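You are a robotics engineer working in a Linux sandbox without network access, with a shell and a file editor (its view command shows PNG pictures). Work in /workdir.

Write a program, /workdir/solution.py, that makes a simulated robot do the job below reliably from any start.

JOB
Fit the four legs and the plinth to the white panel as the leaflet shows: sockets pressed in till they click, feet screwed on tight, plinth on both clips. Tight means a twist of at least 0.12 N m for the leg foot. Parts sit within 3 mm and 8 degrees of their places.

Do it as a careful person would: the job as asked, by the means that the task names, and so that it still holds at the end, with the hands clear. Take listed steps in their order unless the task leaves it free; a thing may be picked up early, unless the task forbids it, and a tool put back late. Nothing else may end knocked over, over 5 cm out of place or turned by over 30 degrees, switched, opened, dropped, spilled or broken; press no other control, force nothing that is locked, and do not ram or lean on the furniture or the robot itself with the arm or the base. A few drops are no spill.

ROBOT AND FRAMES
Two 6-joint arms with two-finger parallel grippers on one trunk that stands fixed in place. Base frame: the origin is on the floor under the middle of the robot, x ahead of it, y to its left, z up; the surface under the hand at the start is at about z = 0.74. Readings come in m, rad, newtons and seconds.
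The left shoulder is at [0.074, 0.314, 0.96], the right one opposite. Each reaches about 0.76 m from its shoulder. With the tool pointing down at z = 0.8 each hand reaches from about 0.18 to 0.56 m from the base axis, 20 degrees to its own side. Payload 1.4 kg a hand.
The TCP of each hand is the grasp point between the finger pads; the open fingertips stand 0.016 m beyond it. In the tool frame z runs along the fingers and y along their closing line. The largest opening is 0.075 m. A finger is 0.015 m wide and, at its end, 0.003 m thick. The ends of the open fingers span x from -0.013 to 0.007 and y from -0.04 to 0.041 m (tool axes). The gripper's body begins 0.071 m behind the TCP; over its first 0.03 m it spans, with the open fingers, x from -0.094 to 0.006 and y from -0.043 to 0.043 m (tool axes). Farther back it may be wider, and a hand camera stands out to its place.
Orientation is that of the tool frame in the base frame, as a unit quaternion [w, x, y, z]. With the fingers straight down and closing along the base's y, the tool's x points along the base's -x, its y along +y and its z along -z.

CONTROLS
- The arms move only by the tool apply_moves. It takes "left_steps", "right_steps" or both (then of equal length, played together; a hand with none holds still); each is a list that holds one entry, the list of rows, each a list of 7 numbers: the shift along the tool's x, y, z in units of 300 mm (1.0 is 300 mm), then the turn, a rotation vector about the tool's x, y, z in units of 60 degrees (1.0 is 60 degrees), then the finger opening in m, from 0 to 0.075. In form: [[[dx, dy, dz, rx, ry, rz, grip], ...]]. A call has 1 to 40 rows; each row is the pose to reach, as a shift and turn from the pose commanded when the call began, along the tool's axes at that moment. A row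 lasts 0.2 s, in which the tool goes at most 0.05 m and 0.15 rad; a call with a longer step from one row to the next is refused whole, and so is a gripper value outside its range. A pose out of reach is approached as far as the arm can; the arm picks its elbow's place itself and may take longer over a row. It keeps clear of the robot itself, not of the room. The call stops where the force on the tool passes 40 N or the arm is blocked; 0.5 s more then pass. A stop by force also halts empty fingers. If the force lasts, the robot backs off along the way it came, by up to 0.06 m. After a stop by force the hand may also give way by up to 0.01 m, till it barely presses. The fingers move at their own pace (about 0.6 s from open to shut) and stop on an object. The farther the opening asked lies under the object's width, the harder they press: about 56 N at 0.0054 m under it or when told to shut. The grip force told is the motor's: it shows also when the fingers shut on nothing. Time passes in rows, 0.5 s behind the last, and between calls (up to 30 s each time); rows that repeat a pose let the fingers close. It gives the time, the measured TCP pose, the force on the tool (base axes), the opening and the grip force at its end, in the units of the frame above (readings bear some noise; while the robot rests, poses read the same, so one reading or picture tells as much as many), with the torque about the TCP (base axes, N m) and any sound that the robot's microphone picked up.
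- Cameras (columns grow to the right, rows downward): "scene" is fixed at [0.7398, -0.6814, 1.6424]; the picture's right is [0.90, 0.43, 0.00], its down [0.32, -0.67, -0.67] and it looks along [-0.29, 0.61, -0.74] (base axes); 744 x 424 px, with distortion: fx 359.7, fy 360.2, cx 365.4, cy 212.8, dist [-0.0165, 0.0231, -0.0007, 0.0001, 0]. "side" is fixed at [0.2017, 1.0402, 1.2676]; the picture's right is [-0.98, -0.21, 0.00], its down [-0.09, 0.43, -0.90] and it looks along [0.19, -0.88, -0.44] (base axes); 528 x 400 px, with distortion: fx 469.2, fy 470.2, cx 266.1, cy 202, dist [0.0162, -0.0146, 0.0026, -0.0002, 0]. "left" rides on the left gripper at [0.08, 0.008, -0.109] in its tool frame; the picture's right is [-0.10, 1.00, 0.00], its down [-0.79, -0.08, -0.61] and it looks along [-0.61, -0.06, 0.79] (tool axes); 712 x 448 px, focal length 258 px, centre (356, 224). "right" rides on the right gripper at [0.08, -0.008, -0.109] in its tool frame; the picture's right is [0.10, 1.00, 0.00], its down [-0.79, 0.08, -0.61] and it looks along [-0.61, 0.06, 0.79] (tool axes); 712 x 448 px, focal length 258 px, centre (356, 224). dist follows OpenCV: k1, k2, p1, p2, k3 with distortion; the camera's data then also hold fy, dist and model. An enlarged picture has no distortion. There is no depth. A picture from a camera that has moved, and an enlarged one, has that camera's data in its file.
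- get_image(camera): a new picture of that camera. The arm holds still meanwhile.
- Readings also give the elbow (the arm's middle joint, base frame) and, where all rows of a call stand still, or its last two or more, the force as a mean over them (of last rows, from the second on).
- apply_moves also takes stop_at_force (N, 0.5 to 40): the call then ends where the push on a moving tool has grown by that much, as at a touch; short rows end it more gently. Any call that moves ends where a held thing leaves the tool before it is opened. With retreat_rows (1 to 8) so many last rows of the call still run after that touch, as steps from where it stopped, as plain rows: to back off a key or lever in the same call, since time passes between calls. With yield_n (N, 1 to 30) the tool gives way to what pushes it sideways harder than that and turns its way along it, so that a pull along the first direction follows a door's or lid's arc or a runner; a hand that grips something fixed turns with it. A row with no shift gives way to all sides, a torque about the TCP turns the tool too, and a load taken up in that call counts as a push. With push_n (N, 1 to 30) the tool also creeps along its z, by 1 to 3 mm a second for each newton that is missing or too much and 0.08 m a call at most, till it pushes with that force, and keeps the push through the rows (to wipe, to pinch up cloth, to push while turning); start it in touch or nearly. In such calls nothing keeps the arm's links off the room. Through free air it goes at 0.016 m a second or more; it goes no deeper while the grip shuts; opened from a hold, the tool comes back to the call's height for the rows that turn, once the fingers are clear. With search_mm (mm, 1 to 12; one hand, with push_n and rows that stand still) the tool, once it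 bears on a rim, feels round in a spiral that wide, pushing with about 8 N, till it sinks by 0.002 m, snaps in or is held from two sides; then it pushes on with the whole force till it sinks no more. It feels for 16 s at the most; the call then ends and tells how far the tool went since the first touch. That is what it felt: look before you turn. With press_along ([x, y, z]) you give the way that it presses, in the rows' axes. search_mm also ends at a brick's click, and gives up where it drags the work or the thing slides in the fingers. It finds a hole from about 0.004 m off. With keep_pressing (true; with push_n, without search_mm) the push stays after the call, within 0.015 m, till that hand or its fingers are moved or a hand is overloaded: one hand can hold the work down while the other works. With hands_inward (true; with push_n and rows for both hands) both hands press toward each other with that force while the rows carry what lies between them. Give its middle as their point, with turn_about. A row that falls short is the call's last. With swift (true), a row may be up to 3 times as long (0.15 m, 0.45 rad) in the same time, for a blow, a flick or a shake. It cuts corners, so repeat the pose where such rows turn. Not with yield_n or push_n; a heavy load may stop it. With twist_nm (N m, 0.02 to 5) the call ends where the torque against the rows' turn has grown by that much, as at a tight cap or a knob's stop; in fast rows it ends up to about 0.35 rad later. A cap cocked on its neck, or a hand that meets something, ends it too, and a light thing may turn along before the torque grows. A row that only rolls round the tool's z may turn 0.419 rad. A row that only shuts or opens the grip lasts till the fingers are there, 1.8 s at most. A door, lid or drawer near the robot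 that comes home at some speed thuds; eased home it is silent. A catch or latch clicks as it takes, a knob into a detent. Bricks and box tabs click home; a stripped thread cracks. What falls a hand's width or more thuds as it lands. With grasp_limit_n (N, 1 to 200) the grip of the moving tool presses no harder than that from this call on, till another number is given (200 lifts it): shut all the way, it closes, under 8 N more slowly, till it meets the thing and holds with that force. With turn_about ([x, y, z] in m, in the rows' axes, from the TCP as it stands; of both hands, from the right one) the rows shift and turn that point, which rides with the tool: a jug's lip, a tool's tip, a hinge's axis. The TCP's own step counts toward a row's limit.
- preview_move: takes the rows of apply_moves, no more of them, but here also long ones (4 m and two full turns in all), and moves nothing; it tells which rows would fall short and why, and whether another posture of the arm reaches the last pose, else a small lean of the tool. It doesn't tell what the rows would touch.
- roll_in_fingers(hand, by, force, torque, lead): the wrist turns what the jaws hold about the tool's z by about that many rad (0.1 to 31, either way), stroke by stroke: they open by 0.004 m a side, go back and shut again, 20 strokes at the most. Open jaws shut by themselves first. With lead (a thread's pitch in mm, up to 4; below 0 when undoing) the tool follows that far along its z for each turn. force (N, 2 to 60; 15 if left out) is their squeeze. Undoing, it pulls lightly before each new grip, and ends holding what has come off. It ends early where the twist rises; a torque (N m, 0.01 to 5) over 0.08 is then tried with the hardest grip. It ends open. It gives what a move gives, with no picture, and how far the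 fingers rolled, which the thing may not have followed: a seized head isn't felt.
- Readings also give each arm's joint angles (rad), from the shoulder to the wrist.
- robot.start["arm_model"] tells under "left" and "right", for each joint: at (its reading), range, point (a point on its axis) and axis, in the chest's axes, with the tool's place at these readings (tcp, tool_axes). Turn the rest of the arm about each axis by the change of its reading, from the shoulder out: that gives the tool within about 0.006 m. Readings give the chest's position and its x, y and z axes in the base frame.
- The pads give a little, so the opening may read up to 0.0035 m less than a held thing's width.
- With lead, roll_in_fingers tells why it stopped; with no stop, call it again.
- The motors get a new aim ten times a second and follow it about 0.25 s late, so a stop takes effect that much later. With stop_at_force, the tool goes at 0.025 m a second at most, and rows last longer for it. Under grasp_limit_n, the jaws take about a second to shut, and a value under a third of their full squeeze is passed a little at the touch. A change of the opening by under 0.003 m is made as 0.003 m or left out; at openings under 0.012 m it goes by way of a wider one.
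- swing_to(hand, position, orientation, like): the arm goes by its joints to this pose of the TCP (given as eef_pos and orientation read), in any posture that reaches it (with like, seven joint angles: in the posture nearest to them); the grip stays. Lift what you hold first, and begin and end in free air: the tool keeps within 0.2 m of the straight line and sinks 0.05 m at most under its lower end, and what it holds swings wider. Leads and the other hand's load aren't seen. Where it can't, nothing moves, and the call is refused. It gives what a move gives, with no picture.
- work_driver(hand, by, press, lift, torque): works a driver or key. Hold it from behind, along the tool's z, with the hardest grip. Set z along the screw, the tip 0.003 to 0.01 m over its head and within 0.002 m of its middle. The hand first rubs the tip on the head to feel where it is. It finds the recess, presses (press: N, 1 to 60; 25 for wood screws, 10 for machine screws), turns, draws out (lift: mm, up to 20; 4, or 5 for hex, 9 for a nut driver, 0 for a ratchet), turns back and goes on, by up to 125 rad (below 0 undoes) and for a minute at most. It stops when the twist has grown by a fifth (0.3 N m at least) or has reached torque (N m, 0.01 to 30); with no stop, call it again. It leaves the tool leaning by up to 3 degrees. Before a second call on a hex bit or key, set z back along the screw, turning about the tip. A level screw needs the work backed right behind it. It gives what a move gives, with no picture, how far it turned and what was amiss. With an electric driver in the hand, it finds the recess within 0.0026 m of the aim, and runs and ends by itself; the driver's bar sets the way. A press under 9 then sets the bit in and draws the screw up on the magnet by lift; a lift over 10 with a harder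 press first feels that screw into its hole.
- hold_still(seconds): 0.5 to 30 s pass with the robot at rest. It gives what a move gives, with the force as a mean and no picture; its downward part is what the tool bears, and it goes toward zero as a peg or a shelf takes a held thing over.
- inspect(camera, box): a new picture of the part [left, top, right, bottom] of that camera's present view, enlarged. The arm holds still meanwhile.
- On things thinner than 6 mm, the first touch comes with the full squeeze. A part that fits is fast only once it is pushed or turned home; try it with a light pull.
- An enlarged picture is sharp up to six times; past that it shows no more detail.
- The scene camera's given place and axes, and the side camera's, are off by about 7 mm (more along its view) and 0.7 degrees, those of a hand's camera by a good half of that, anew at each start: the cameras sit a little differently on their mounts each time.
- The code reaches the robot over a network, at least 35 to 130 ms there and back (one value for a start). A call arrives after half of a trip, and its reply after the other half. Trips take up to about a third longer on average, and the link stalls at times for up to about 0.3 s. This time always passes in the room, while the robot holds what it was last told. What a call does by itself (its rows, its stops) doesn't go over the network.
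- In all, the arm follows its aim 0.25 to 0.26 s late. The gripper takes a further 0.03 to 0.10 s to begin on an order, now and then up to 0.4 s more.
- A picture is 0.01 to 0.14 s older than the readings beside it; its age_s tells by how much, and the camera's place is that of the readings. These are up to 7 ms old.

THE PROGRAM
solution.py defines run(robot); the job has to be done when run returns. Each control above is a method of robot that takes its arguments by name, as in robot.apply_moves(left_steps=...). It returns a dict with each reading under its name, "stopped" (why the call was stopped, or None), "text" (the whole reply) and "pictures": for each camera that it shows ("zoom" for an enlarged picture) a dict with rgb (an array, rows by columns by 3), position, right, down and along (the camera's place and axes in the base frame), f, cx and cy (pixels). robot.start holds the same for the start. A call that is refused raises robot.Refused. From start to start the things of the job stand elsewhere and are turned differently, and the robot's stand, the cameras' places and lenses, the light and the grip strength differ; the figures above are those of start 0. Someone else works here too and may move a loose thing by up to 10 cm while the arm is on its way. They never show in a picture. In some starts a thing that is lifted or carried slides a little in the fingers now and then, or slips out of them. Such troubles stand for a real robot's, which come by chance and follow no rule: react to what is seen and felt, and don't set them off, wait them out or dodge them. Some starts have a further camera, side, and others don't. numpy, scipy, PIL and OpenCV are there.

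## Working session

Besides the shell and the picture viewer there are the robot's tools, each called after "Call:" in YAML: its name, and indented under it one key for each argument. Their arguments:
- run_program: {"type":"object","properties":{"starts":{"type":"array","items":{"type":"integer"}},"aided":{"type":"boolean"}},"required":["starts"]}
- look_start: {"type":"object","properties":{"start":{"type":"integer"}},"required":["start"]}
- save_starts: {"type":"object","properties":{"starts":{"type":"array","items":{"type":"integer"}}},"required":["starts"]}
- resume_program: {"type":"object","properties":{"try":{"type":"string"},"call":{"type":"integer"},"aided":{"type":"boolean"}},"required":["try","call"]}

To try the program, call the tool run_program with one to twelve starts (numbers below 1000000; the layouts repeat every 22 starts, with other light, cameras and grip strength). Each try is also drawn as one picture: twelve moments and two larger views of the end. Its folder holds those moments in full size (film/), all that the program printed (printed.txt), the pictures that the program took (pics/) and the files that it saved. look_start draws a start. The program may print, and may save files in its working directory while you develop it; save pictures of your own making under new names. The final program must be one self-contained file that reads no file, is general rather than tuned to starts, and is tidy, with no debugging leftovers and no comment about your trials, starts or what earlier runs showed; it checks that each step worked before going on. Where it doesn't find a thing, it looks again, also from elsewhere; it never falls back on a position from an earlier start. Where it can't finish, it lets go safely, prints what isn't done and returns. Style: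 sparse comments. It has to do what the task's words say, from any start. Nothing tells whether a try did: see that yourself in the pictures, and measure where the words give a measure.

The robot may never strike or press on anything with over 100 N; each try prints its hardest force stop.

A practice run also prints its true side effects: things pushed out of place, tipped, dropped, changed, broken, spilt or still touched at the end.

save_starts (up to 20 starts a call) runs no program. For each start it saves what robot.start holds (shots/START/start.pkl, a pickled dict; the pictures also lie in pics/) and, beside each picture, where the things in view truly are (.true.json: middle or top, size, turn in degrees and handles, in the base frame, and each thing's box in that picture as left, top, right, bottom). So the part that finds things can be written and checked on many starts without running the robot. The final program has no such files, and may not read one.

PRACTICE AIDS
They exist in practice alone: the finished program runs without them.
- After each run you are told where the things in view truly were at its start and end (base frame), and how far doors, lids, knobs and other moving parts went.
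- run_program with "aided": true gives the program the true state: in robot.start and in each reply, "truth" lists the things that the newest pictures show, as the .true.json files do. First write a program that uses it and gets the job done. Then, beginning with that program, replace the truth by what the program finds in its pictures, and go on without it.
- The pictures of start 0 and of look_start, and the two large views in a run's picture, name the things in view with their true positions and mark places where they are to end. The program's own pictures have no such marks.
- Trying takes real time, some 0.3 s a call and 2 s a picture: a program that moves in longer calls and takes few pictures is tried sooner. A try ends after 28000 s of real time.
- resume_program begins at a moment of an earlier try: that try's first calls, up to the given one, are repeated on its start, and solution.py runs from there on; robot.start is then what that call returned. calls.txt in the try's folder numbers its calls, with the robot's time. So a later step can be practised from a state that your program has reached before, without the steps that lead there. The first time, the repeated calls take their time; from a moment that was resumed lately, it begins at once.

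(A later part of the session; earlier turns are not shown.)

```bash
cd /workdir; cat dev/p9_steps.py
```

```text
# ---------------------------------------------------------------- the steps

# The palm meets the tube's top before a clip is quite down, so the clip is let go a little higher.
HOVER, CLIP_DROP = 0.06, 0.02
# How a part enters: its slant in degrees, how far its seat gives way, and the depth that shows it is in (mm).
ENTRIES = {"socket": (8, 0, 3.5), "tube": (5, 0, 3.5), "clip": (-6, 8, 4.2), "foot": (0, 0, 3.5)}
# Offsets (mm, toward the arm and across) at which a part is tried, in three rounds.
TRIES = [[(0, 0), (0, 1.5), (0, -1.5)], [(0, 0), (2, 0), (-2, 0)], [(0, 3), (0, -3), (2, 2), (2, -2), (-2, 2), (-2, -2)]]
THREAD_TURNS = 4.0
# With this grip the turning fingers slip on the foot before its thread is at risk; both hands must feel TIGHT.
TURNING_GRIP, TIGHT = 12, 0.2
PLINTH_WEIGHT = 5.2
# The plinth creeps away from the arm while the panel takes its weight.
CREEP = np.array([1.0, 2.1, 0]) * MM
# Heights of the plinth over the panel: where its rails meet the clips, and where it is brought up to them.
ON_CLIPS, OVER_CLIPS = 0.025, 0.034
# How far before its place the plinth waits, in the air and on the panel.
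STAND_OFF, BEFORE_CLIPS = 0.018, 0.013
SIDE_STANDS = [(55, 20, 0.24), (80, 20, 0.24)]
PLINTH_STANDS = [(65, 30, 0.32), (40, 30, 0.33), (15, 35, 0.35)]


class Job(Bench):
    """The steps of the leaflet."""

    def __init__(self, robot):
        super().__init__(robot)
        self.done = set()

    # Getting a part into its seat.

    def sight_seat(self, arm, kind, hole, anew):
        """Measures the place where the held part has to enter, and the part anew if asked; gives that place."""
        under = SEATS[kind][0]
        support = self.panel if under == "panel" else self.legs[hole][under]
        local = np.r_[hole, 0] * MM if under == "panel" else support.points[:, 2].max() * Z
        mouth = Body("mouth", support.T @ pose(local), [Round(-30, 0, 25, BLACK)])
        view = self.check_hold(arm, mouth) if anew else None
        arm.held.T = arm.T @ arm.hold
        for body in {"panel": [support], "socket": [support, self.panel], "tube": [support]}[under]:
            view = arm.look() if body is self.panel else view or self.close_up(arm, arm.held, mouth)
            view.hidden.append(arm.held)
            seen, others = Body(body.kind, body.T), [other for other in self.near(body) if other is not arm.held]
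            spreads = {"panel": [4, 4, 1, 0.3, 0.3, 1], "socket": [4, 4, 1, 0.5, 0.5, 1], "tube": [5, 5, 1, 2, 2, 1]}
            found, count, _ = refine(seen, [view], hinged(seen, mouth.T, spreads[body.kind]), others,
                                     (8, 5, 3, 1.5, 1, 0.7), step=2 * MM)
            log("seat", body.kind, "%.2f" % found, count, (gap(mouth.T, seen.T @ inv(body.T) @ mouth.T) * 1e3).round(1))
            view.hidden.pop()
            show(view, [seen, arm.held], others, "seat")
            if found > 0.4 and count > 25:
                place = apply(seen.T @ inv(body.T), mouth.T[:3, 3])
                if body is self.panel:
                    self.shift_panel(seen.T)
                else:
                    body.T = seen.T
                return place
        return mouth.T[:3, 3] if not anew or under == "socket" else None

    def hover(self, arm, hole, T):
        """Brings the held part close over its seat, which it would enter at T; gives the seat's measured place."""
        kind = arm.held.kind
        self.travel(arm, arm.joints(nudged(T, HOVER * Z) @ inv(arm.hold)))
        mouth = self.sight_seat(arm, kind, hole, True)
        if mouth is None:
            arm.glide(nudged(T, HOVER / 2 * Z) @ inv(arm.hold), 0.3)
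            mouth = self.sight_seat(arm, kind, hole, True)
        if mouth is None:
            raise Trouble(f"the place for the {kind} is not to be seen")
        arm.glide(pose(mouth + 0.014 * Z, T[:3, :3]) @ inv(arm.hold), 0.3)
        return mouth if kind == "foot" else self.sight_seat(arm, kind, hole, False)

    def enter(self, arm, mouth, R, aside):
        """Tries to get the held part's end into or over the mouth. It is slanted so that its low edge dips, and drawn to the wall."""
        slant, play, depth = ENTRIES[arm.held.kind]
        inward = unit((arm.base - mouth) * [1, 1, 0])
        across, arc = np.cross(Z, inward), arm.rates()[:3, 1]
        target = mouth + (aside[0] - 2 * (slant != 0)) * MM * inward + aside[1] * MM * across
        slanted = turn(across * slant * DEG) @ R
        arm.glide(pose(target + 0.007 * arc / arc[2], slanted) @ inv(arm.hold), 0.2)
        arm.trim(pose(target))
        arm.lower(mouth[2] - 0.006)
        log("  poke", ((arm.tip - mouth) @ np.c_[inward, across, Z] * 1e3).round(1))
        for drag in (0.7, 1.4, 2.1, 2.8, 3.5, 4, 4, 4.5, 5) if slant else (0, 0):
            gone = (arm.tip - target) @ inward
            if arm.tip[2] < mouth[2] - depth * MM or gone > 0.007 + 1.5 * play * MM:
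                break
            at = target + max(gone, min(gone + 0.003, play * MM)) * inward
            arm.bear(pose([*at[:2], arm.tip[2] - 0.002], slanted), drag * inward - 2.5 * Z)
            log("  drag", ((arm.tip - mouth) @ np.c_[inward, across, Z] * 1e3).round(1), arm.force)
        if arm.tip[2] < mouth[2] - depth * MM:
            if arm.held.kind == "socket":
                return True
            for _ in range(3):
                at = arm.tip + (mouth - arm.tip) * (play > 0) / 2
                arm.bear(pose([*at[:2], arm.tip[2] - 0.004], R), -1.5 * Z)
                log("  sink", ((arm.tip - mouth) @ np.c_[inward, across, Z] * 1e3).round(1), arm.force)
                if arm.tip[2] < mouth[2] - 0.008:
                    return True
        arm.ease()
        arm.glide(nudged(arm.T, (mouth[2] + 0.01 - arm.tip[2]) * Z), 0.2)
        return False

    def insert(self, kind, hole, span=0):
        """Fetches a part and gets its end into or onto its seat; gives the arm and the part's pose when home."""
        short = CLIP_DROP * (kind == "clip")
        slide = SEATS[kind][2] * MM - short
        rises = (slide / 2, slide + 0.01, slide + HOVER)
        end = self.options(kind, self.home(kind, hole, short), rises, reserve=0.3)
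        arm = self.fetch(kind, ndimage.minimum_filter1d(end, 2 * span + 1, mode="wrap").max(2))
        for tries in TRIES:
            home = self.turned(arm, [self.home(kind, hole, short)], rises, span)
            self.tried[1:] = [(arm, home @ inv(arm.hold))]
            mouth, R = self.hover(arm, hole, nudged(home, slide * Z)), home[:3, :3]
            for aside in tries:
                if self.enter(arm, mouth, R, aside):
                    arm.held.T, arm.held.fitted, self.legs[hole][kind] = self.home(kind, hole), True, arm.held
                    return arm, pose([*(mouth if kind == "clip" else arm.tip)[:2], mouth[2] - slide], R)
        raise Trouble(f"the {kind} doesn't go in")

    def regrip(self, part, home):
        """Takes hold of a part that is in its seat, so that it can be brought home; gives the arm and that pose."""
        rating = np.minimum(*(self.options(part.kind, T, (), part) for T in (part.T, home)))
        if not np.isfinite(rating.max()):
            raise Trouble(f"the {part.kind} can't be gripped again")
        side, k, heading = np.unravel_index(rating.argmax(), rating.shape)
        arm, (tools, widths) = self.arms[side], grasps(part.kind)
        self.park(self.other(arm))
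        self.take(arm, part, tools[k, heading], widths[k])
        return arm, pose([*arm.tip[:2], home[2, 3]], (home @ tools[k, heading] @ arm.hold)[:3, :3])

    def begin(self, kind, hole, span=0):
        if kind in self.legs[hole]:
            return self.regrip(self.legs[hole][kind], self.home(kind, hole))
        return self.insert(kind, hole, span)

    def finish(self, arm, hole, over=0.0):
        """Lets go of the part and sees that it stands in its place, or so far over it."""
        part = arm.held
        arm.ease()
        self.let_go(arm)
        part.T = home = self.home(part.kind, hole, over)
        try:
            self.relook(arm, part)
        except Lost:
            self.measure(arm, part, SIDE_STANDS, [3, 3, 6, 2, 2, 5])
        if part.T[2, 3] - home[2, 3] > 0.004:
            raise Trouble(f"the {part.kind} stands too high")

    def holds_fast(self, arm):
        """Tries the held part with a light pull."""
        arm.ease()
        T = arm.T @ arm.hold
        arm.bear(nudged(T, 0.004 * Z), 2.5 * Z)
        log("  pull", (arm.tip - T[:3, 3]) * 1e3)
        return arm.tip[2] < T[2, 3] + 0.004

    def clicks(self, arm, home):
        """Pushes harder and harder on the held socket; tells whether it clicked."""
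        for force in (4, 9, 14, 18, 21, 24, 26, 28, 30, 33, 36):
            stopped = arm.bear(pose([*home[:2, 3], arm.tip[2] - MM], home[:3, :3]), -force * Z)
            log("  press", force, ((arm.tip - home[:3, 3]) * 1e3).round(1), arm.force)
            if stopped or arm.heard("snap"):
                break
        return arm.heard("snap")

    def fit_socket(self, hole):
        for _ in range(2):
            again = "socket" in self.legs[hole]
            arm, home = self.begin("socket", hole)
            if self.clicks(arm, home) or again and self.holds_fast(arm):
                arm.bear(home, -2 * Z)
                return self.finish(arm, hole)
            arm.ease()
            self.let_go(arm)
        raise Trouble("the socket didn't click")

    def slide_home(self, arm, home, force):
        arm.glide(nudged(home, 0.002 * Z) @ inv(arm.hold), 0.22)
        log("  slid", ((arm.tip - home[:3, 3]) * 1e3).round(1), arm.force)
        for push in (force, 2 * force, 3 * force):
            arm.bear(pose([*home[:2, 3], min(arm.tip[2], home[2, 3] + 0.004) - MM], home[:3, :3]), -push * Z)
            log("  press", ((arm.tip - home[:3, 3]) * 1e3).round(1), arm.force)
            if arm.tip[2] < home[2, 3] + MM:
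                break

    def fit_tube(self, hole):
        arm, home = self.begin("tube", hole)
        self.slide_home(arm, home, 6)
        self.finish(arm, hole)

    def fit_clip(self, hole):
        arm, home = self.begin("clip", hole)
        self.slide_home(arm, home, 2)
        self.finish(arm, hole)
        self.align_clip(hole)

    def sight_clip(self, arm, hole):
        """How far the clip's tab is turned away from the plinth's place."""
        clip, home = self.legs[hole]["clip"], self.home("clip", hole)
        clip.T = pose(home[:3, 3], turn(Z * turn_of(clip.T)[2]))
        self.measure(arm, clip, SIDE_STANDS, [1.5, 1.5, 1.5, 1, 1, 15], [nudged(home, w=Z * by * DEG) for by in range(-90, 91, 18)])
        log("clip off", gap(home, clip.T)[5] / DEG)
        return abs(gap(home, clip.T)[5])

    def align_clip(self, hole):
        clip, looker = self.legs[hole]["clip"], self.arms[hole[1] < 0]
        for allowed in (2, 2, 2.5, 6):
            self.park(self.other(looker))
            off = self.sight_clip(looker, hole)
            if off < allowed * DEG or off < 6 * DEG and not np.isfinite(self.options("clip", clip.T, (), clip).max()):
                return
            arm, home = self.regrip(clip, self.home("clip", hole))
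            arm.glide(nudged(home, 0.002 * Z) @ inv(arm.hold), 0.2)
            self.finish(arm, hole)
        raise Trouble("the clip doesn't point at the plinth's place")

    # Screwing.

    def swing(self, arm, frame, start, end, push=None):
        """Leads the hand round the frame's axis from one heading to another."""
        headings = np.linspace(start, end, int(abs(end - start) / 8) + 2)[1:]
        path = arm.joints(np.array([frame @ pose(R=turn(Z * heading * DEG)) for heading in headings]) @ inv(arm.hold))
        arm.follow(path, 1.0 if push is None else 0.9, push=push)

    def take_foot(self, arm, hole, tool, heading, approach, limit=FULL_GRIP):
        """Grips the foot on its tube; gives the frame to turn it about."""
        foot = self.legs[hole]["foot"]
        self.take(arm, foot, pose(R=turn(Z * heading * DEG)) @ tool, 0.051, approach, limit)
        arm.hold = inv(tool)
        return pose(foot.T[:3, 3], self.panel.T[:3, :3])

    def plan_run_in(self, hole):
        """The hand and grasp that turn the foot best, and the headings between which they do."""
        tools, bodies = self.home("foot", hole) @ FOOT_TURNS, self.bodies(*self.legs[hole].values()) + FIXTURES
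        rating = np.array([ratings(arm, tools, 0.051, bodies, (THREAD,), 0.25) for arm in self.arms])
        spans = range(2, 9)
        rating = np.array([ndimage.minimum_filter1d(rating, 2 * span + 1, mode="wrap") + 0.8 * np.log(span) for span in spans])
        if not np.isfinite(rating.max()):
            raise Trouble("no hand finds room to turn the foot")
        span, side, row, heading = np.unravel_index(rating.argmax(), rating.shape)
        log("run in", self.arms[side].side, "tilt", 8 * row, "span", 20 * spans[span], "%.2f" % rating.max())
        return self.arms[side], FOOT_TURNS[row, 0], 10 * (heading + spans[span]), 10 * (heading - spans[span])

    def fit_foot(self, hole):
        """Sets a foot into its tube and runs it in; the push keeps the tube from turning along."""
        if "foot" not in self.legs[hole]:
            arm, home = self.insert("foot", hole, 2)
            arm.glide(nudged(home, THREAD * Z) @ inv(arm.hold), 0.2)
            self.swing(arm, nudged(home, THREAD * Z), 0, -20, -6 * Z)
            log("  rests", ((arm.tip - home[:3, 3]) * 1e3).round(1), arm.force)
            self.finish(arm, hole, THREAD)
        arm, tool, start, end = self.plan_run_in(hole)
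        self.park(self.other(arm))
        frame, floor = self.take_foot(arm, hole, tool, start, APPROACH), self.home("foot", hole)[2, 3]
        strokes = int(np.ceil(THREAD_TURNS * 360 / (start - end)))
        end, top = start - THREAD_TURNS * 360 / strokes, frame[2, 3]
        for done in range(strokes):
            if done:
                arm.work_fingers(0.067)
                self.swing(arm, frame, end, start)
                arm.work_fingers(0.0)
            if abs(arm.width - 0.05) > 0.004:
                raise Lost("the fingers missed the foot")
            frame[2, 3] = max(top - THREAD * (done + 1) / strokes, floor)
            self.swing(arm, frame, start, end, -9 * Z)
            log("  stroke", ((arm.tip - frame[:3, 3]) * 1e3).round(1), arm.force, arm.twist, arm.width)
        self.let_go(arm)
        self.legs[hole]["foot"].T = self.home("foot", hole)

    def plan_tightening(self, hole):
        """A rating; the hand that holds the tube and its grasp; the grasp of the other hand and its middle heading."""
        leg, best = self.legs[hole], (-np.inf,)
        holds, turns = self.home("tube", hole) @ TUBE_HOLDS, self.home("foot", hole) @ FOOT_TURNS
        for holder in self.arms:
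            turner = self.other(holder)
            first = ratings(holder, holds, 0.034, self.bodies(leg["tube"]) + FIXTURES, (), 0.2, FROM_THE_SIDE)
            first -= self.doubts(holder, holds)
            for at in zip(*np.unravel_index(np.argsort(-first, None), first.shape)):
< truncated lines 281-327 >
... self.let_go(arm)
            self.park(arm)
        self.settle(hole)

    # The plinth.

    def plinth_ways(self, panel):
        """Ratings by arm and grasp for bringing the plinth onto its clips, with the panel at this pose."""
        tools, widths = grasps("plinth")
        change, home = panel @ inv(self.panel.T), self.home("plinth")
        bodies = FIXTURES + [Body(part.kind, change @ part.T) for part in self.fitted() if part.kind != "plinth"]
        poses = np.array([change @ home @ T @ tools for T in (pose(), pose([STAND_OFF, 0, OVER_CLIPS]))])
        return np.array([np.min([ratings(arm, T, widths, bodies, (), 0.2, FROM_THE_SIDE) for T in poses], 0)
                         for arm in self.arms])[..., 0]

    def drawn(self, hole, pull):
        """Where the panel slides to when the leg in this hole is drawn so far."""
        T = self.panel.T
        for _ in range(8):
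            lever = T[:3, :3] @ np.r_[hole, 0] * MM
            w = np.cross(lever, pull / 8) / (0.16 ** 2 + lever @ lever)
            T = nudged(T, pull / 8 - np.cross(w, lever), w)
        return T

    def plan_draw(self, reach):
        """The hand, leg, grasp and pull that bring the panel to where reach rates it best; None if there is no gain."""
        around = [body for body in self.things if not body.fitted and body is not self.panel] + FIXTURES

        def worth(T):
            moved = gap(self.table, T)
            excess = max(norm(moved[:3]) / 0.041, norm(moved[3:]) / (20 * DEG), 1) - 1
            return reach(T) - 4 * excess if excess < 0.1 else -np.inf

        best, plan = worth(self.panel.T) + 0.4, None
        pulls = square_grid(np.arange(-70, 21, 10), np.arange(-40, 46, 5)).reshape(-1, 3) * MM
        for hole, pull in itertools.product(NEAR, pulls):
            T, tube = self.drawn(hole, pull), self.legs[hole]["tube"]
            room = clearance(apply(T, self.panel.points)[None], 0.0, around, 0.018, False)[0]
            value = worth(T) - 3 * norm(pull) - 30 * (0.018 - room) - 9 * (room < 0.002)
            if value > best:
                tools, bodies = tube.T @ TUBE_HOLDS, self.bodies(tube) + FIXTURES
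                ends = (tools, bodies), (T @ inv(self.panel.T) @ tools, around)
                rating = np.array([np.min([ratings(arm, at, 0.034, near, (), 0.2, FROM_THE_SIDE) for at, near in ends], 0)
                                   - self.doubts(arm, tools) - 20 * TUBE_HOLDS[..., 2, 3] for arm in self.arms])
                if np.isfinite(rating.max()):
                    side, *at = np.unravel_index(rating.argmax(), rating.shape)
                    best, plan = value, (self.arms[side], hole, TUBE_HOLDS[tuple(at)], pull)
        log("draw", "%.2f -> %.2f" % (worth(self.panel.T), best), plan and (plan[0].side, plan[1], plan[3], gap(self.table, self.drawn(plan[1], plan[3]))))
        return plan

    def draw_panel(self, arm, hole, tool, pull):
        """Slides the panel a little by one of its legs."""
        self.park(self.other(arm))
        self.take(arm, self.legs[hole]["tube"], tool, 0.034, FROM_THE_SIDE)
        start, goal = arm.tip, self.drawn(hole, pull) @ inv(self.panel.T) @ arm.T
        for force in np.arange(2.5, 13, 0.8):
            arm.glide(goal, 0.2, force * unit(pull) - 4 * Z)
            log("  drawn", force, (arm.tip - start) * 1e3, arm.force)
            if (arm.tip - start - pull) @ unit(pull) > -0.005:
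                break
        self.shift_panel(self.drawn(hole, (arm.tip - start) * [1, 1, 0]))
        arm.ease()
        self.let_go(arm)
        self.settle(hole)
        views = [self.view(arm, self.panel.T[:3, 3], aside, 18, 0.4) for aside in (-35, 0, 35)]
        self.find_panel([view for view in views if view])

    def draw_nearer(self, reach):
        for _ in range(3):
            if plan := self.plan_draw(reach):
                self.draw_panel(*plan)
            else:
                break

    def carry(self, arm, goal):
        """Carries the plinth upright to the goal, by way of a place beside it if the straight way is too close."""
        start, bodies, best = arm.T @ arm.hold, self.around(arm), (-np.inf,)
        for out, aside in itertools.product((0, 0.02, 0.04), (0, -0.05, -0.1, -0.15)):
            via = goal @ pose([out, -aside * arm.sign, 0.006]) @ inv(arm.hold)
            path = np.vstack([arm.line(via), arm.line(goal @ inv(arm.hold), via)])
            if slack(path).min() > 0:
                room = min(clearance(carried(arm, path, arm.held, arm.hold), 0.0, bodies).min(),
                           clearance(*arm_cloud(arm, path, arm.width), bodies).min())
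                best = max(best, (min(room, 0.015) - 0.01 * (out - aside), path), key=lambda way: way[0])
        log("carry", best[0])
        if best[0] < 0.002:
            raise Trouble("the plinth finds no free way")
        arm.follow(best[1], 0.35)

    def hang(self, arm, T, rise=0.0):
        """Brings the plinth to where the shoulder alone would lower it by rise onto T."""
        arc = arm.rates()[:, 1]
        T = nudged(T, *(rise * arc / arc[2]).reshape(2, 3)) @ inv(arm.hold)
        arm.glide(T, 0.15)
        arm.correct(T, 0.0025, 5)

    def sight_plinth(self, arm, plinth):
        """Measures the plinth with the other hand's camera; gives how far it is off its place, in the panel's axes."""
        if arm.held:
            plinth.T = arm.T @ arm.hold
        guesses = [plinth.T @ pose(shift * X) for shift in (-0.015, 0.015)]
        self.measure(self.other(arm), plinth, PLINTH_STANDS, [6, 6, 5, 3, 2, 2], guesses)
        arm.hold = inv(arm.T) @ plinth.T
        log("plinth off", self.plinth_off(plinth.T)[:3] * 1e3, self.plinth_off(plinth.T)[3:] / DEG)
        return self.plinth_off(plinth.T)

    def plinth_off(self, T):
        return gap(pose(), inv(self.home("plinth")) @ T)

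    def on_panel(self, T):
        return norm(self.plinth_off(T)[:2]) < 0.04

    def on_clips(self, T):
        return (abs(self.plinth_off(T)[[0, 1, 2, 5]]) < [0.0045, 0.009, ON_CLIPS - 0.007, 2.5 * DEG]).all()

    def plinth_starts(self):
        """The plinth, and the ratings by arm and grasp for lifting it."""
        if not self.loose("plinth"):
            raise Lost("the plinth is not to be seen")
        plinth = self.loose("plinth")[0]
        return plinth, self.options("plinth", plinth.T, (0.06,), plinth)[..., 0]

    def take_plinth(self):
        (plinth, start), end = self.plinth_starts(), self.plinth_ways(self.panel.T)
        if self.on_panel(plinth.T):
            start = end
        rating = np.minimum(start, end) + 0.1 * (start + end)
        if not np.isfinite(rating.max()):
            raise Trouble("the plinth can't be brought to its place")
        side, k = np.unravel_index(rating.argmax(), rating.shape)
        arm, (tools, widths) = self.arms[side], grasps("plinth")
        log("plinth grasp", arm.side, k, start[side, k], end[side, k])
        self.park(self.other(arm))
        self.take(arm, plinth, tools[k, 0], widths[k], FROM_THE_SIDE if start is end else APPROACH)
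        arm.load, arm.way_out = PLINTH_WEIGHT, FROM_THE_SIDE
        return arm

    def slide_on(self, arm, aside):
        """Tries to lower the plinth's rails over both clips."""
        home = self.home("plinth")
        tabs = [apply(inv(home) @ self.legs[hole]["clip"].T, 0.029 * X)[1] for hole in FAR]
        target = home @ pose([-0.001, np.mean(tabs) + aside * MM, ON_CLIPS])
        self.hang(arm, target @ pose(0.002 * X), 0.009)
        arm.trim(target, (0, 2))
        log("  trimmed", (apply(inv(home), arm.tip) * 1e3).round(1), gap(home, arm.T @ arm.hold)[3:] / DEG)
        arm.lower(target[2, 3] - 0.012, 2)
        log("  lowered", (apply(inv(home), arm.tip) * 1e3).round(1), arm.force)
        if arm.tip[2] < target[2, 3] - 0.007:
            self.sight_plinth(arm, arm.held)
            if self.on_clips(arm.held.T):
                return True
        arm.ease()
        arm.lower(target[2, 3] + 0.009)
        return False

    def engage(self, arm):
        """Lifts the plinth and brings it down on the clips."""
        T, hover = arm.T, self.home("plinth") @ pose([STAND_OFF, 0, OVER_CLIPS])
        level = max(arm.tip[2] + 0.03, TABLE + 0.065) - arm.tip[2]
        for rise in (0.75 * level, level):
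            arm.glide(nudged(T, rise * Z), 0.15)
            arm.weigh()
        self.carry(arm, hover)
        arm.weigh()
        for again, offsets in enumerate(((0, 1.8, -1.8), (0, -1, 1), (0, 3, -3))):
            self.hang(arm, hover)
            if again and max(self.sight_clip(self.other(arm), hole) for hole in FAR) > 6 * DEG:
                raise Trouble("a clip has turned")
            self.sight_plinth(arm, arm.held)
            checkpoint(self, arm.robot, "hover")
            if any(self.slide_on(arm, aside) for aside in offsets):
                return
        raise Trouble("the plinth doesn't go onto the clips")

    def stand(self, arm, T):
        """Sets the held plinth down at T."""
        self.hang(arm, T, 0.005)
        arm.trim(T, (0, 2))
        log("  trimmed", (apply(inv(T), arm.tip) * 1e3).round(1), gap(T, arm.T @ arm.hold)[3:] / DEG)
        arm.lower(T[2, 3] - 0.002, 3)
        log("  lowered", (apply(inv(T), arm.tip) * 1e3).round(1), arm.force)
        arm.unload()
        log("  stood", (apply(inv(T), arm.tip) * 1e3).round(1), arm.force)
        self.let_go(arm)

    def stand_before_clips(self, arm):
        T, hover = arm.T @ arm.hold, self.home("plinth") @ pose([STAND_OFF, 0, OVER_CLIPS])
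        self.hang(arm, nudged(T, max(hover[2, 3] - T[2, 3], 0) * Z))
        (self.hang if self.on_panel(T) else self.carry)(arm, hover)
        self.stand(arm, self.home("plinth") @ pose(BEFORE_CLIPS * X))

    def in_rail(self, plinth, hole):
        """Whether the head of this leg's clip is seen to lie in the plinth's rail."""
        looker = self.arms[hole[1] < 0]
        self.park(self.other(looker))
        turned = self.sight_clip(looker, hole)
        head = apply(inv(plinth.T) @ self.legs[hole]["clip"].T, 0.033 * X)
        log("  head", head * 1e3)
        return turned < 9 * DEG and head[0] > -0.0065 and abs(head[1] - hole[1] * MM) < 0.005

    def fit_plinth(self, _=None):
        (plinth, start), missed = self.plinth_starts(), np.zeros(3)
        if not self.on_panel(plinth.T):
            self.draw_nearer(lambda T: (self.plinth_ways(T) + np.minimum(start, 0)).max())
        if not self.on_clips(plinth.T):
            for hole in FAR:
                self.align_clip(hole)
            checkpoint(self, self.arms[0].robot, "drawn")
        for allowed in (2.0, 2.2, 2.4, 2.6):
            engaged = self.on_clips(plinth.T)
            arm = self.take_plinth()
            if engaged:
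                self.hang(arm, self.home("plinth"), 0.008)
                self.sight_plinth(arm, plinth)
            else:
                self.engage(arm)
            self.stand(arm, self.home("plinth") @ pose(-missed - CREEP * [1, -arm.sign, 0]))
            off = self.sight_plinth(arm, plinth)
            if not all(self.in_rail(plinth, hole) for hole in FAR):
                self.stand_before_clips(self.take_plinth())
                raise Trouble("a clip has missed its rail")
            if norm(off[:2]) + max(off[2] - 0.002, 0) < allowed * MM and abs(off[3:]).max() < 3 * DEG:
                return
            missed = np.clip(missed + 0.5 * off[:3] * [1, 1, 0], -0.002, 0.002)
        raise Trouble("the plinth doesn't stand in its place")

    # The whole job.

    def open_steps(self):
        """The steps still to do, in the leaflet's order; one whose part has gone is open again."""
        steps = [(name, hole) for name, _, holes in STEPS for hole in holes]
        self.done -= {(name, hole) for name, kind, holes in STEPS for hole in holes if hole and kind not in self.legs[hole]}
        return [step for step in steps if step not in self.done]

    def free(self, arm):
        """Empties the hand without dropping anything."""
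        part = arm.held
        if part is None or part.fitted:
            if part:
                arm.ease()
            return self.let_go(arm)
        part.T = arm.T @ arm.hold
        if part.kind != "plinth":
            return self.set_down(arm, *self.stopovers(part))
        rest = next(body.T for body in self.things if body.kind == "rest")
        if self.on_clips(part.T):
            self.stand(arm, self.home("plinth"))
        elif norm(gap(part.T, rest)[:3]) < 0.02:
            self.stand(arm, rest)
        else:
            self.stand_before_clips(arm)

    def withdraw(self):
        for arm in self.arms:
            self.free(arm)
        for arm in self.arms:
            self.park(arm)

    def give_up(self, arm):
        """Lowers whatever the hand still holds till it rests on something, and lets go."""
        while arm.held and not arm.held.fitted and arm.tip[2] > TABLE:
            level = arm.tip[2]
            arm.glide(nudged(arm.T, -0.015 * Z), 0.2)
            if arm.tip[2] > level - 0.006:
                break
        self.let_go(arm)
        self.park(arm)


STEPS = [("fit_socket", "socket", HOLES), ("fit_tube", "tube", HOLES), ("fit_clip", "clip", FAR),
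         ("fit_foot", "foot", HOLES), ("tighten", "foot", HOLES), ("fit_plinth", "plinth", [None])]
FAULTS = (Trouble, ArithmeticError, ValueError, LookupError, cv2.error)


def describe(name, hole):
    place = f" ({'far' if hole in FAR else 'near'} {'left' if hole[1] > 0 else 'right'} leg)" if hole else ""
    return name.replace("_", " ") + place


def work(job, unsure=True):
    failures = collections.Counter()
    while steps := job.open_steps():
        name, hole = step = steps[0]
        try:
            if unsure:
                job.withdraw()
                job.take_stock()
                unsure = False
                checkpoint(job, job.arms[0].robot, "stock")
                continue
            log("#####", name, hole, "t%.0f" % job.arms[0].reply["clock"], "t%.0f" % job.arms[1].reply["clock"])
            job.tried = []
            getattr(job, name)(hole)
            job.done.add(step)
            checkpoint(job, job.arms[0].robot, name)
        except FAULTS as fault:
            print(f"{describe(*step)}: {fault}")
            log("!!!!!", traceback.format_exc()[-900:] if not isinstance(fault, Trouble) else fault)
            snapshot(job)
            job.failed += job.tried
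            job.tried, unsure = [], True
            failures[step] += 1
            if failures[step] > MOST_FAILURES:
                break
    for clear in (job.withdraw, *(functools.partial(job.give_up, arm) for arm in job.arms)):
        try:
            clear()
        except FAULTS as fault:
            print(f"clearing the hands: {fault}")
    left = [describe(*step) for step in job.open_steps()]
    print("Not done: " + ", ".join(left) if left else "All steps are done.")


MOST_FAILURES = 6


def run(robot):
    work(Job(robot))
```

```bash
cd /workdir; sed -n 278,330p dev/p9_steps.py
```

```text
            first = ratings(holder, holds, 0.034, self.bodies(leg["tube"]) + FIXTURES, (), 0.2, FROM_THE_SIDE)
            first -= self.doubts(holder, holds)
            for at in zip(*np.unravel_index(np.argsort(-first, None), first.shape)):
                if first[at] > best[0] - 0.5:
                    bodies = self.bodies(*leg.values()) + FIXTURES + as_obstacle(holder, holder.joints(holds[at]), 0.04)
                    second = ratings(turner, turns, 0.051, bodies, (), 0.2, FROM_THE_SIDE) - self.doubts(turner, turns)
                    second = ndimage.minimum_filter1d(second, 5, mode="wrap")
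                    row, heading = np.unravel_index(second.argmax(), second.shape)
                    value = min(first[at], second.max()) + 0.1 * (first[at] + second.max())
                    if value > best[0]:
                        best = value, holder, TUBE_HOLDS[at], FOOT_TURNS[row, 0], 10 * heading
        log("tightening", "%.2f" % best[0], best[1:] and (best[1].side, "holder tilt %.0f" % (np.arccos(-best[2][2, 2]) / DEG), "turner tilt %.0f" % (np.arccos(-best[3][2, 2]) / DEG)))
        return best

    def settle(self, hole):
        for kind in {"tube", "foot"} & set(self.legs[hole]):
            self.legs[hole][kind].T = self.home(kind, hole)

    def tighten(self, hole):
        """One hand holds the tube and feels the twist, while the other turns the foot till its fingers slip."""
        self.settle(hole)
        value, *plan = self.plan_tightening(hole)
        if value < 1:
            self.draw_nearer(lambda T: -np.abs(apply(T, np.r_[hole, 0] * MM)) @ [15, 45, 0])
            value, *plan = self.plan_tightening(hole)
        if not plan:
            raise Trouble("the hands find no room to tighten the foot")
        holder, hold, tool, middle = plan
        turner = self.other(holder)
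        self.park(turner)
        self.take(holder, self.legs[hole]["tube"], hold, 0.034, FROM_THE_SIDE)
        frame = self.take_foot(turner, hole, tool, middle + 20, FROM_THE_SIDE, TURNING_GRIP)
        holder.note(turner.reply)
        unloaded, felt, grip = holder.twist, [], TURNING_GRIP
        while len(felt) < 50:
            self.swing(turner, frame, middle + 20, middle - 20)
            holder.note(turner.reply)
            felt.append(min(unloaded - holder.twist, turner.twist))
            log("  twist %.2f %.2f" % (unloaded - holder.twist, turner.twist), grip, turner.reply[turner.side + "_finger_force"], ((turner.tip - frame[:3, 3]) * 1e3).round(1))
            if len(felt) > 1 and min(felt[-2:]) > TIGHT:
                break
            if len(felt) > 1 and TIGHT / 3 < felt[-1] < TIGHT:
                grip = min(grip + 2, 2 * TURNING_GRIP)
            turner.work_fingers(0.067, grip)
            self.swing(turner, frame, middle - 20, middle + 20)
            turner.work_fingers(0.0, grip)
        else:
            raise Trouble("the foot doesn't get tight")
        for arm in (turner, holder):
            self.let_go(arm)
            self.park(arm)
        self.settle(hole)
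```

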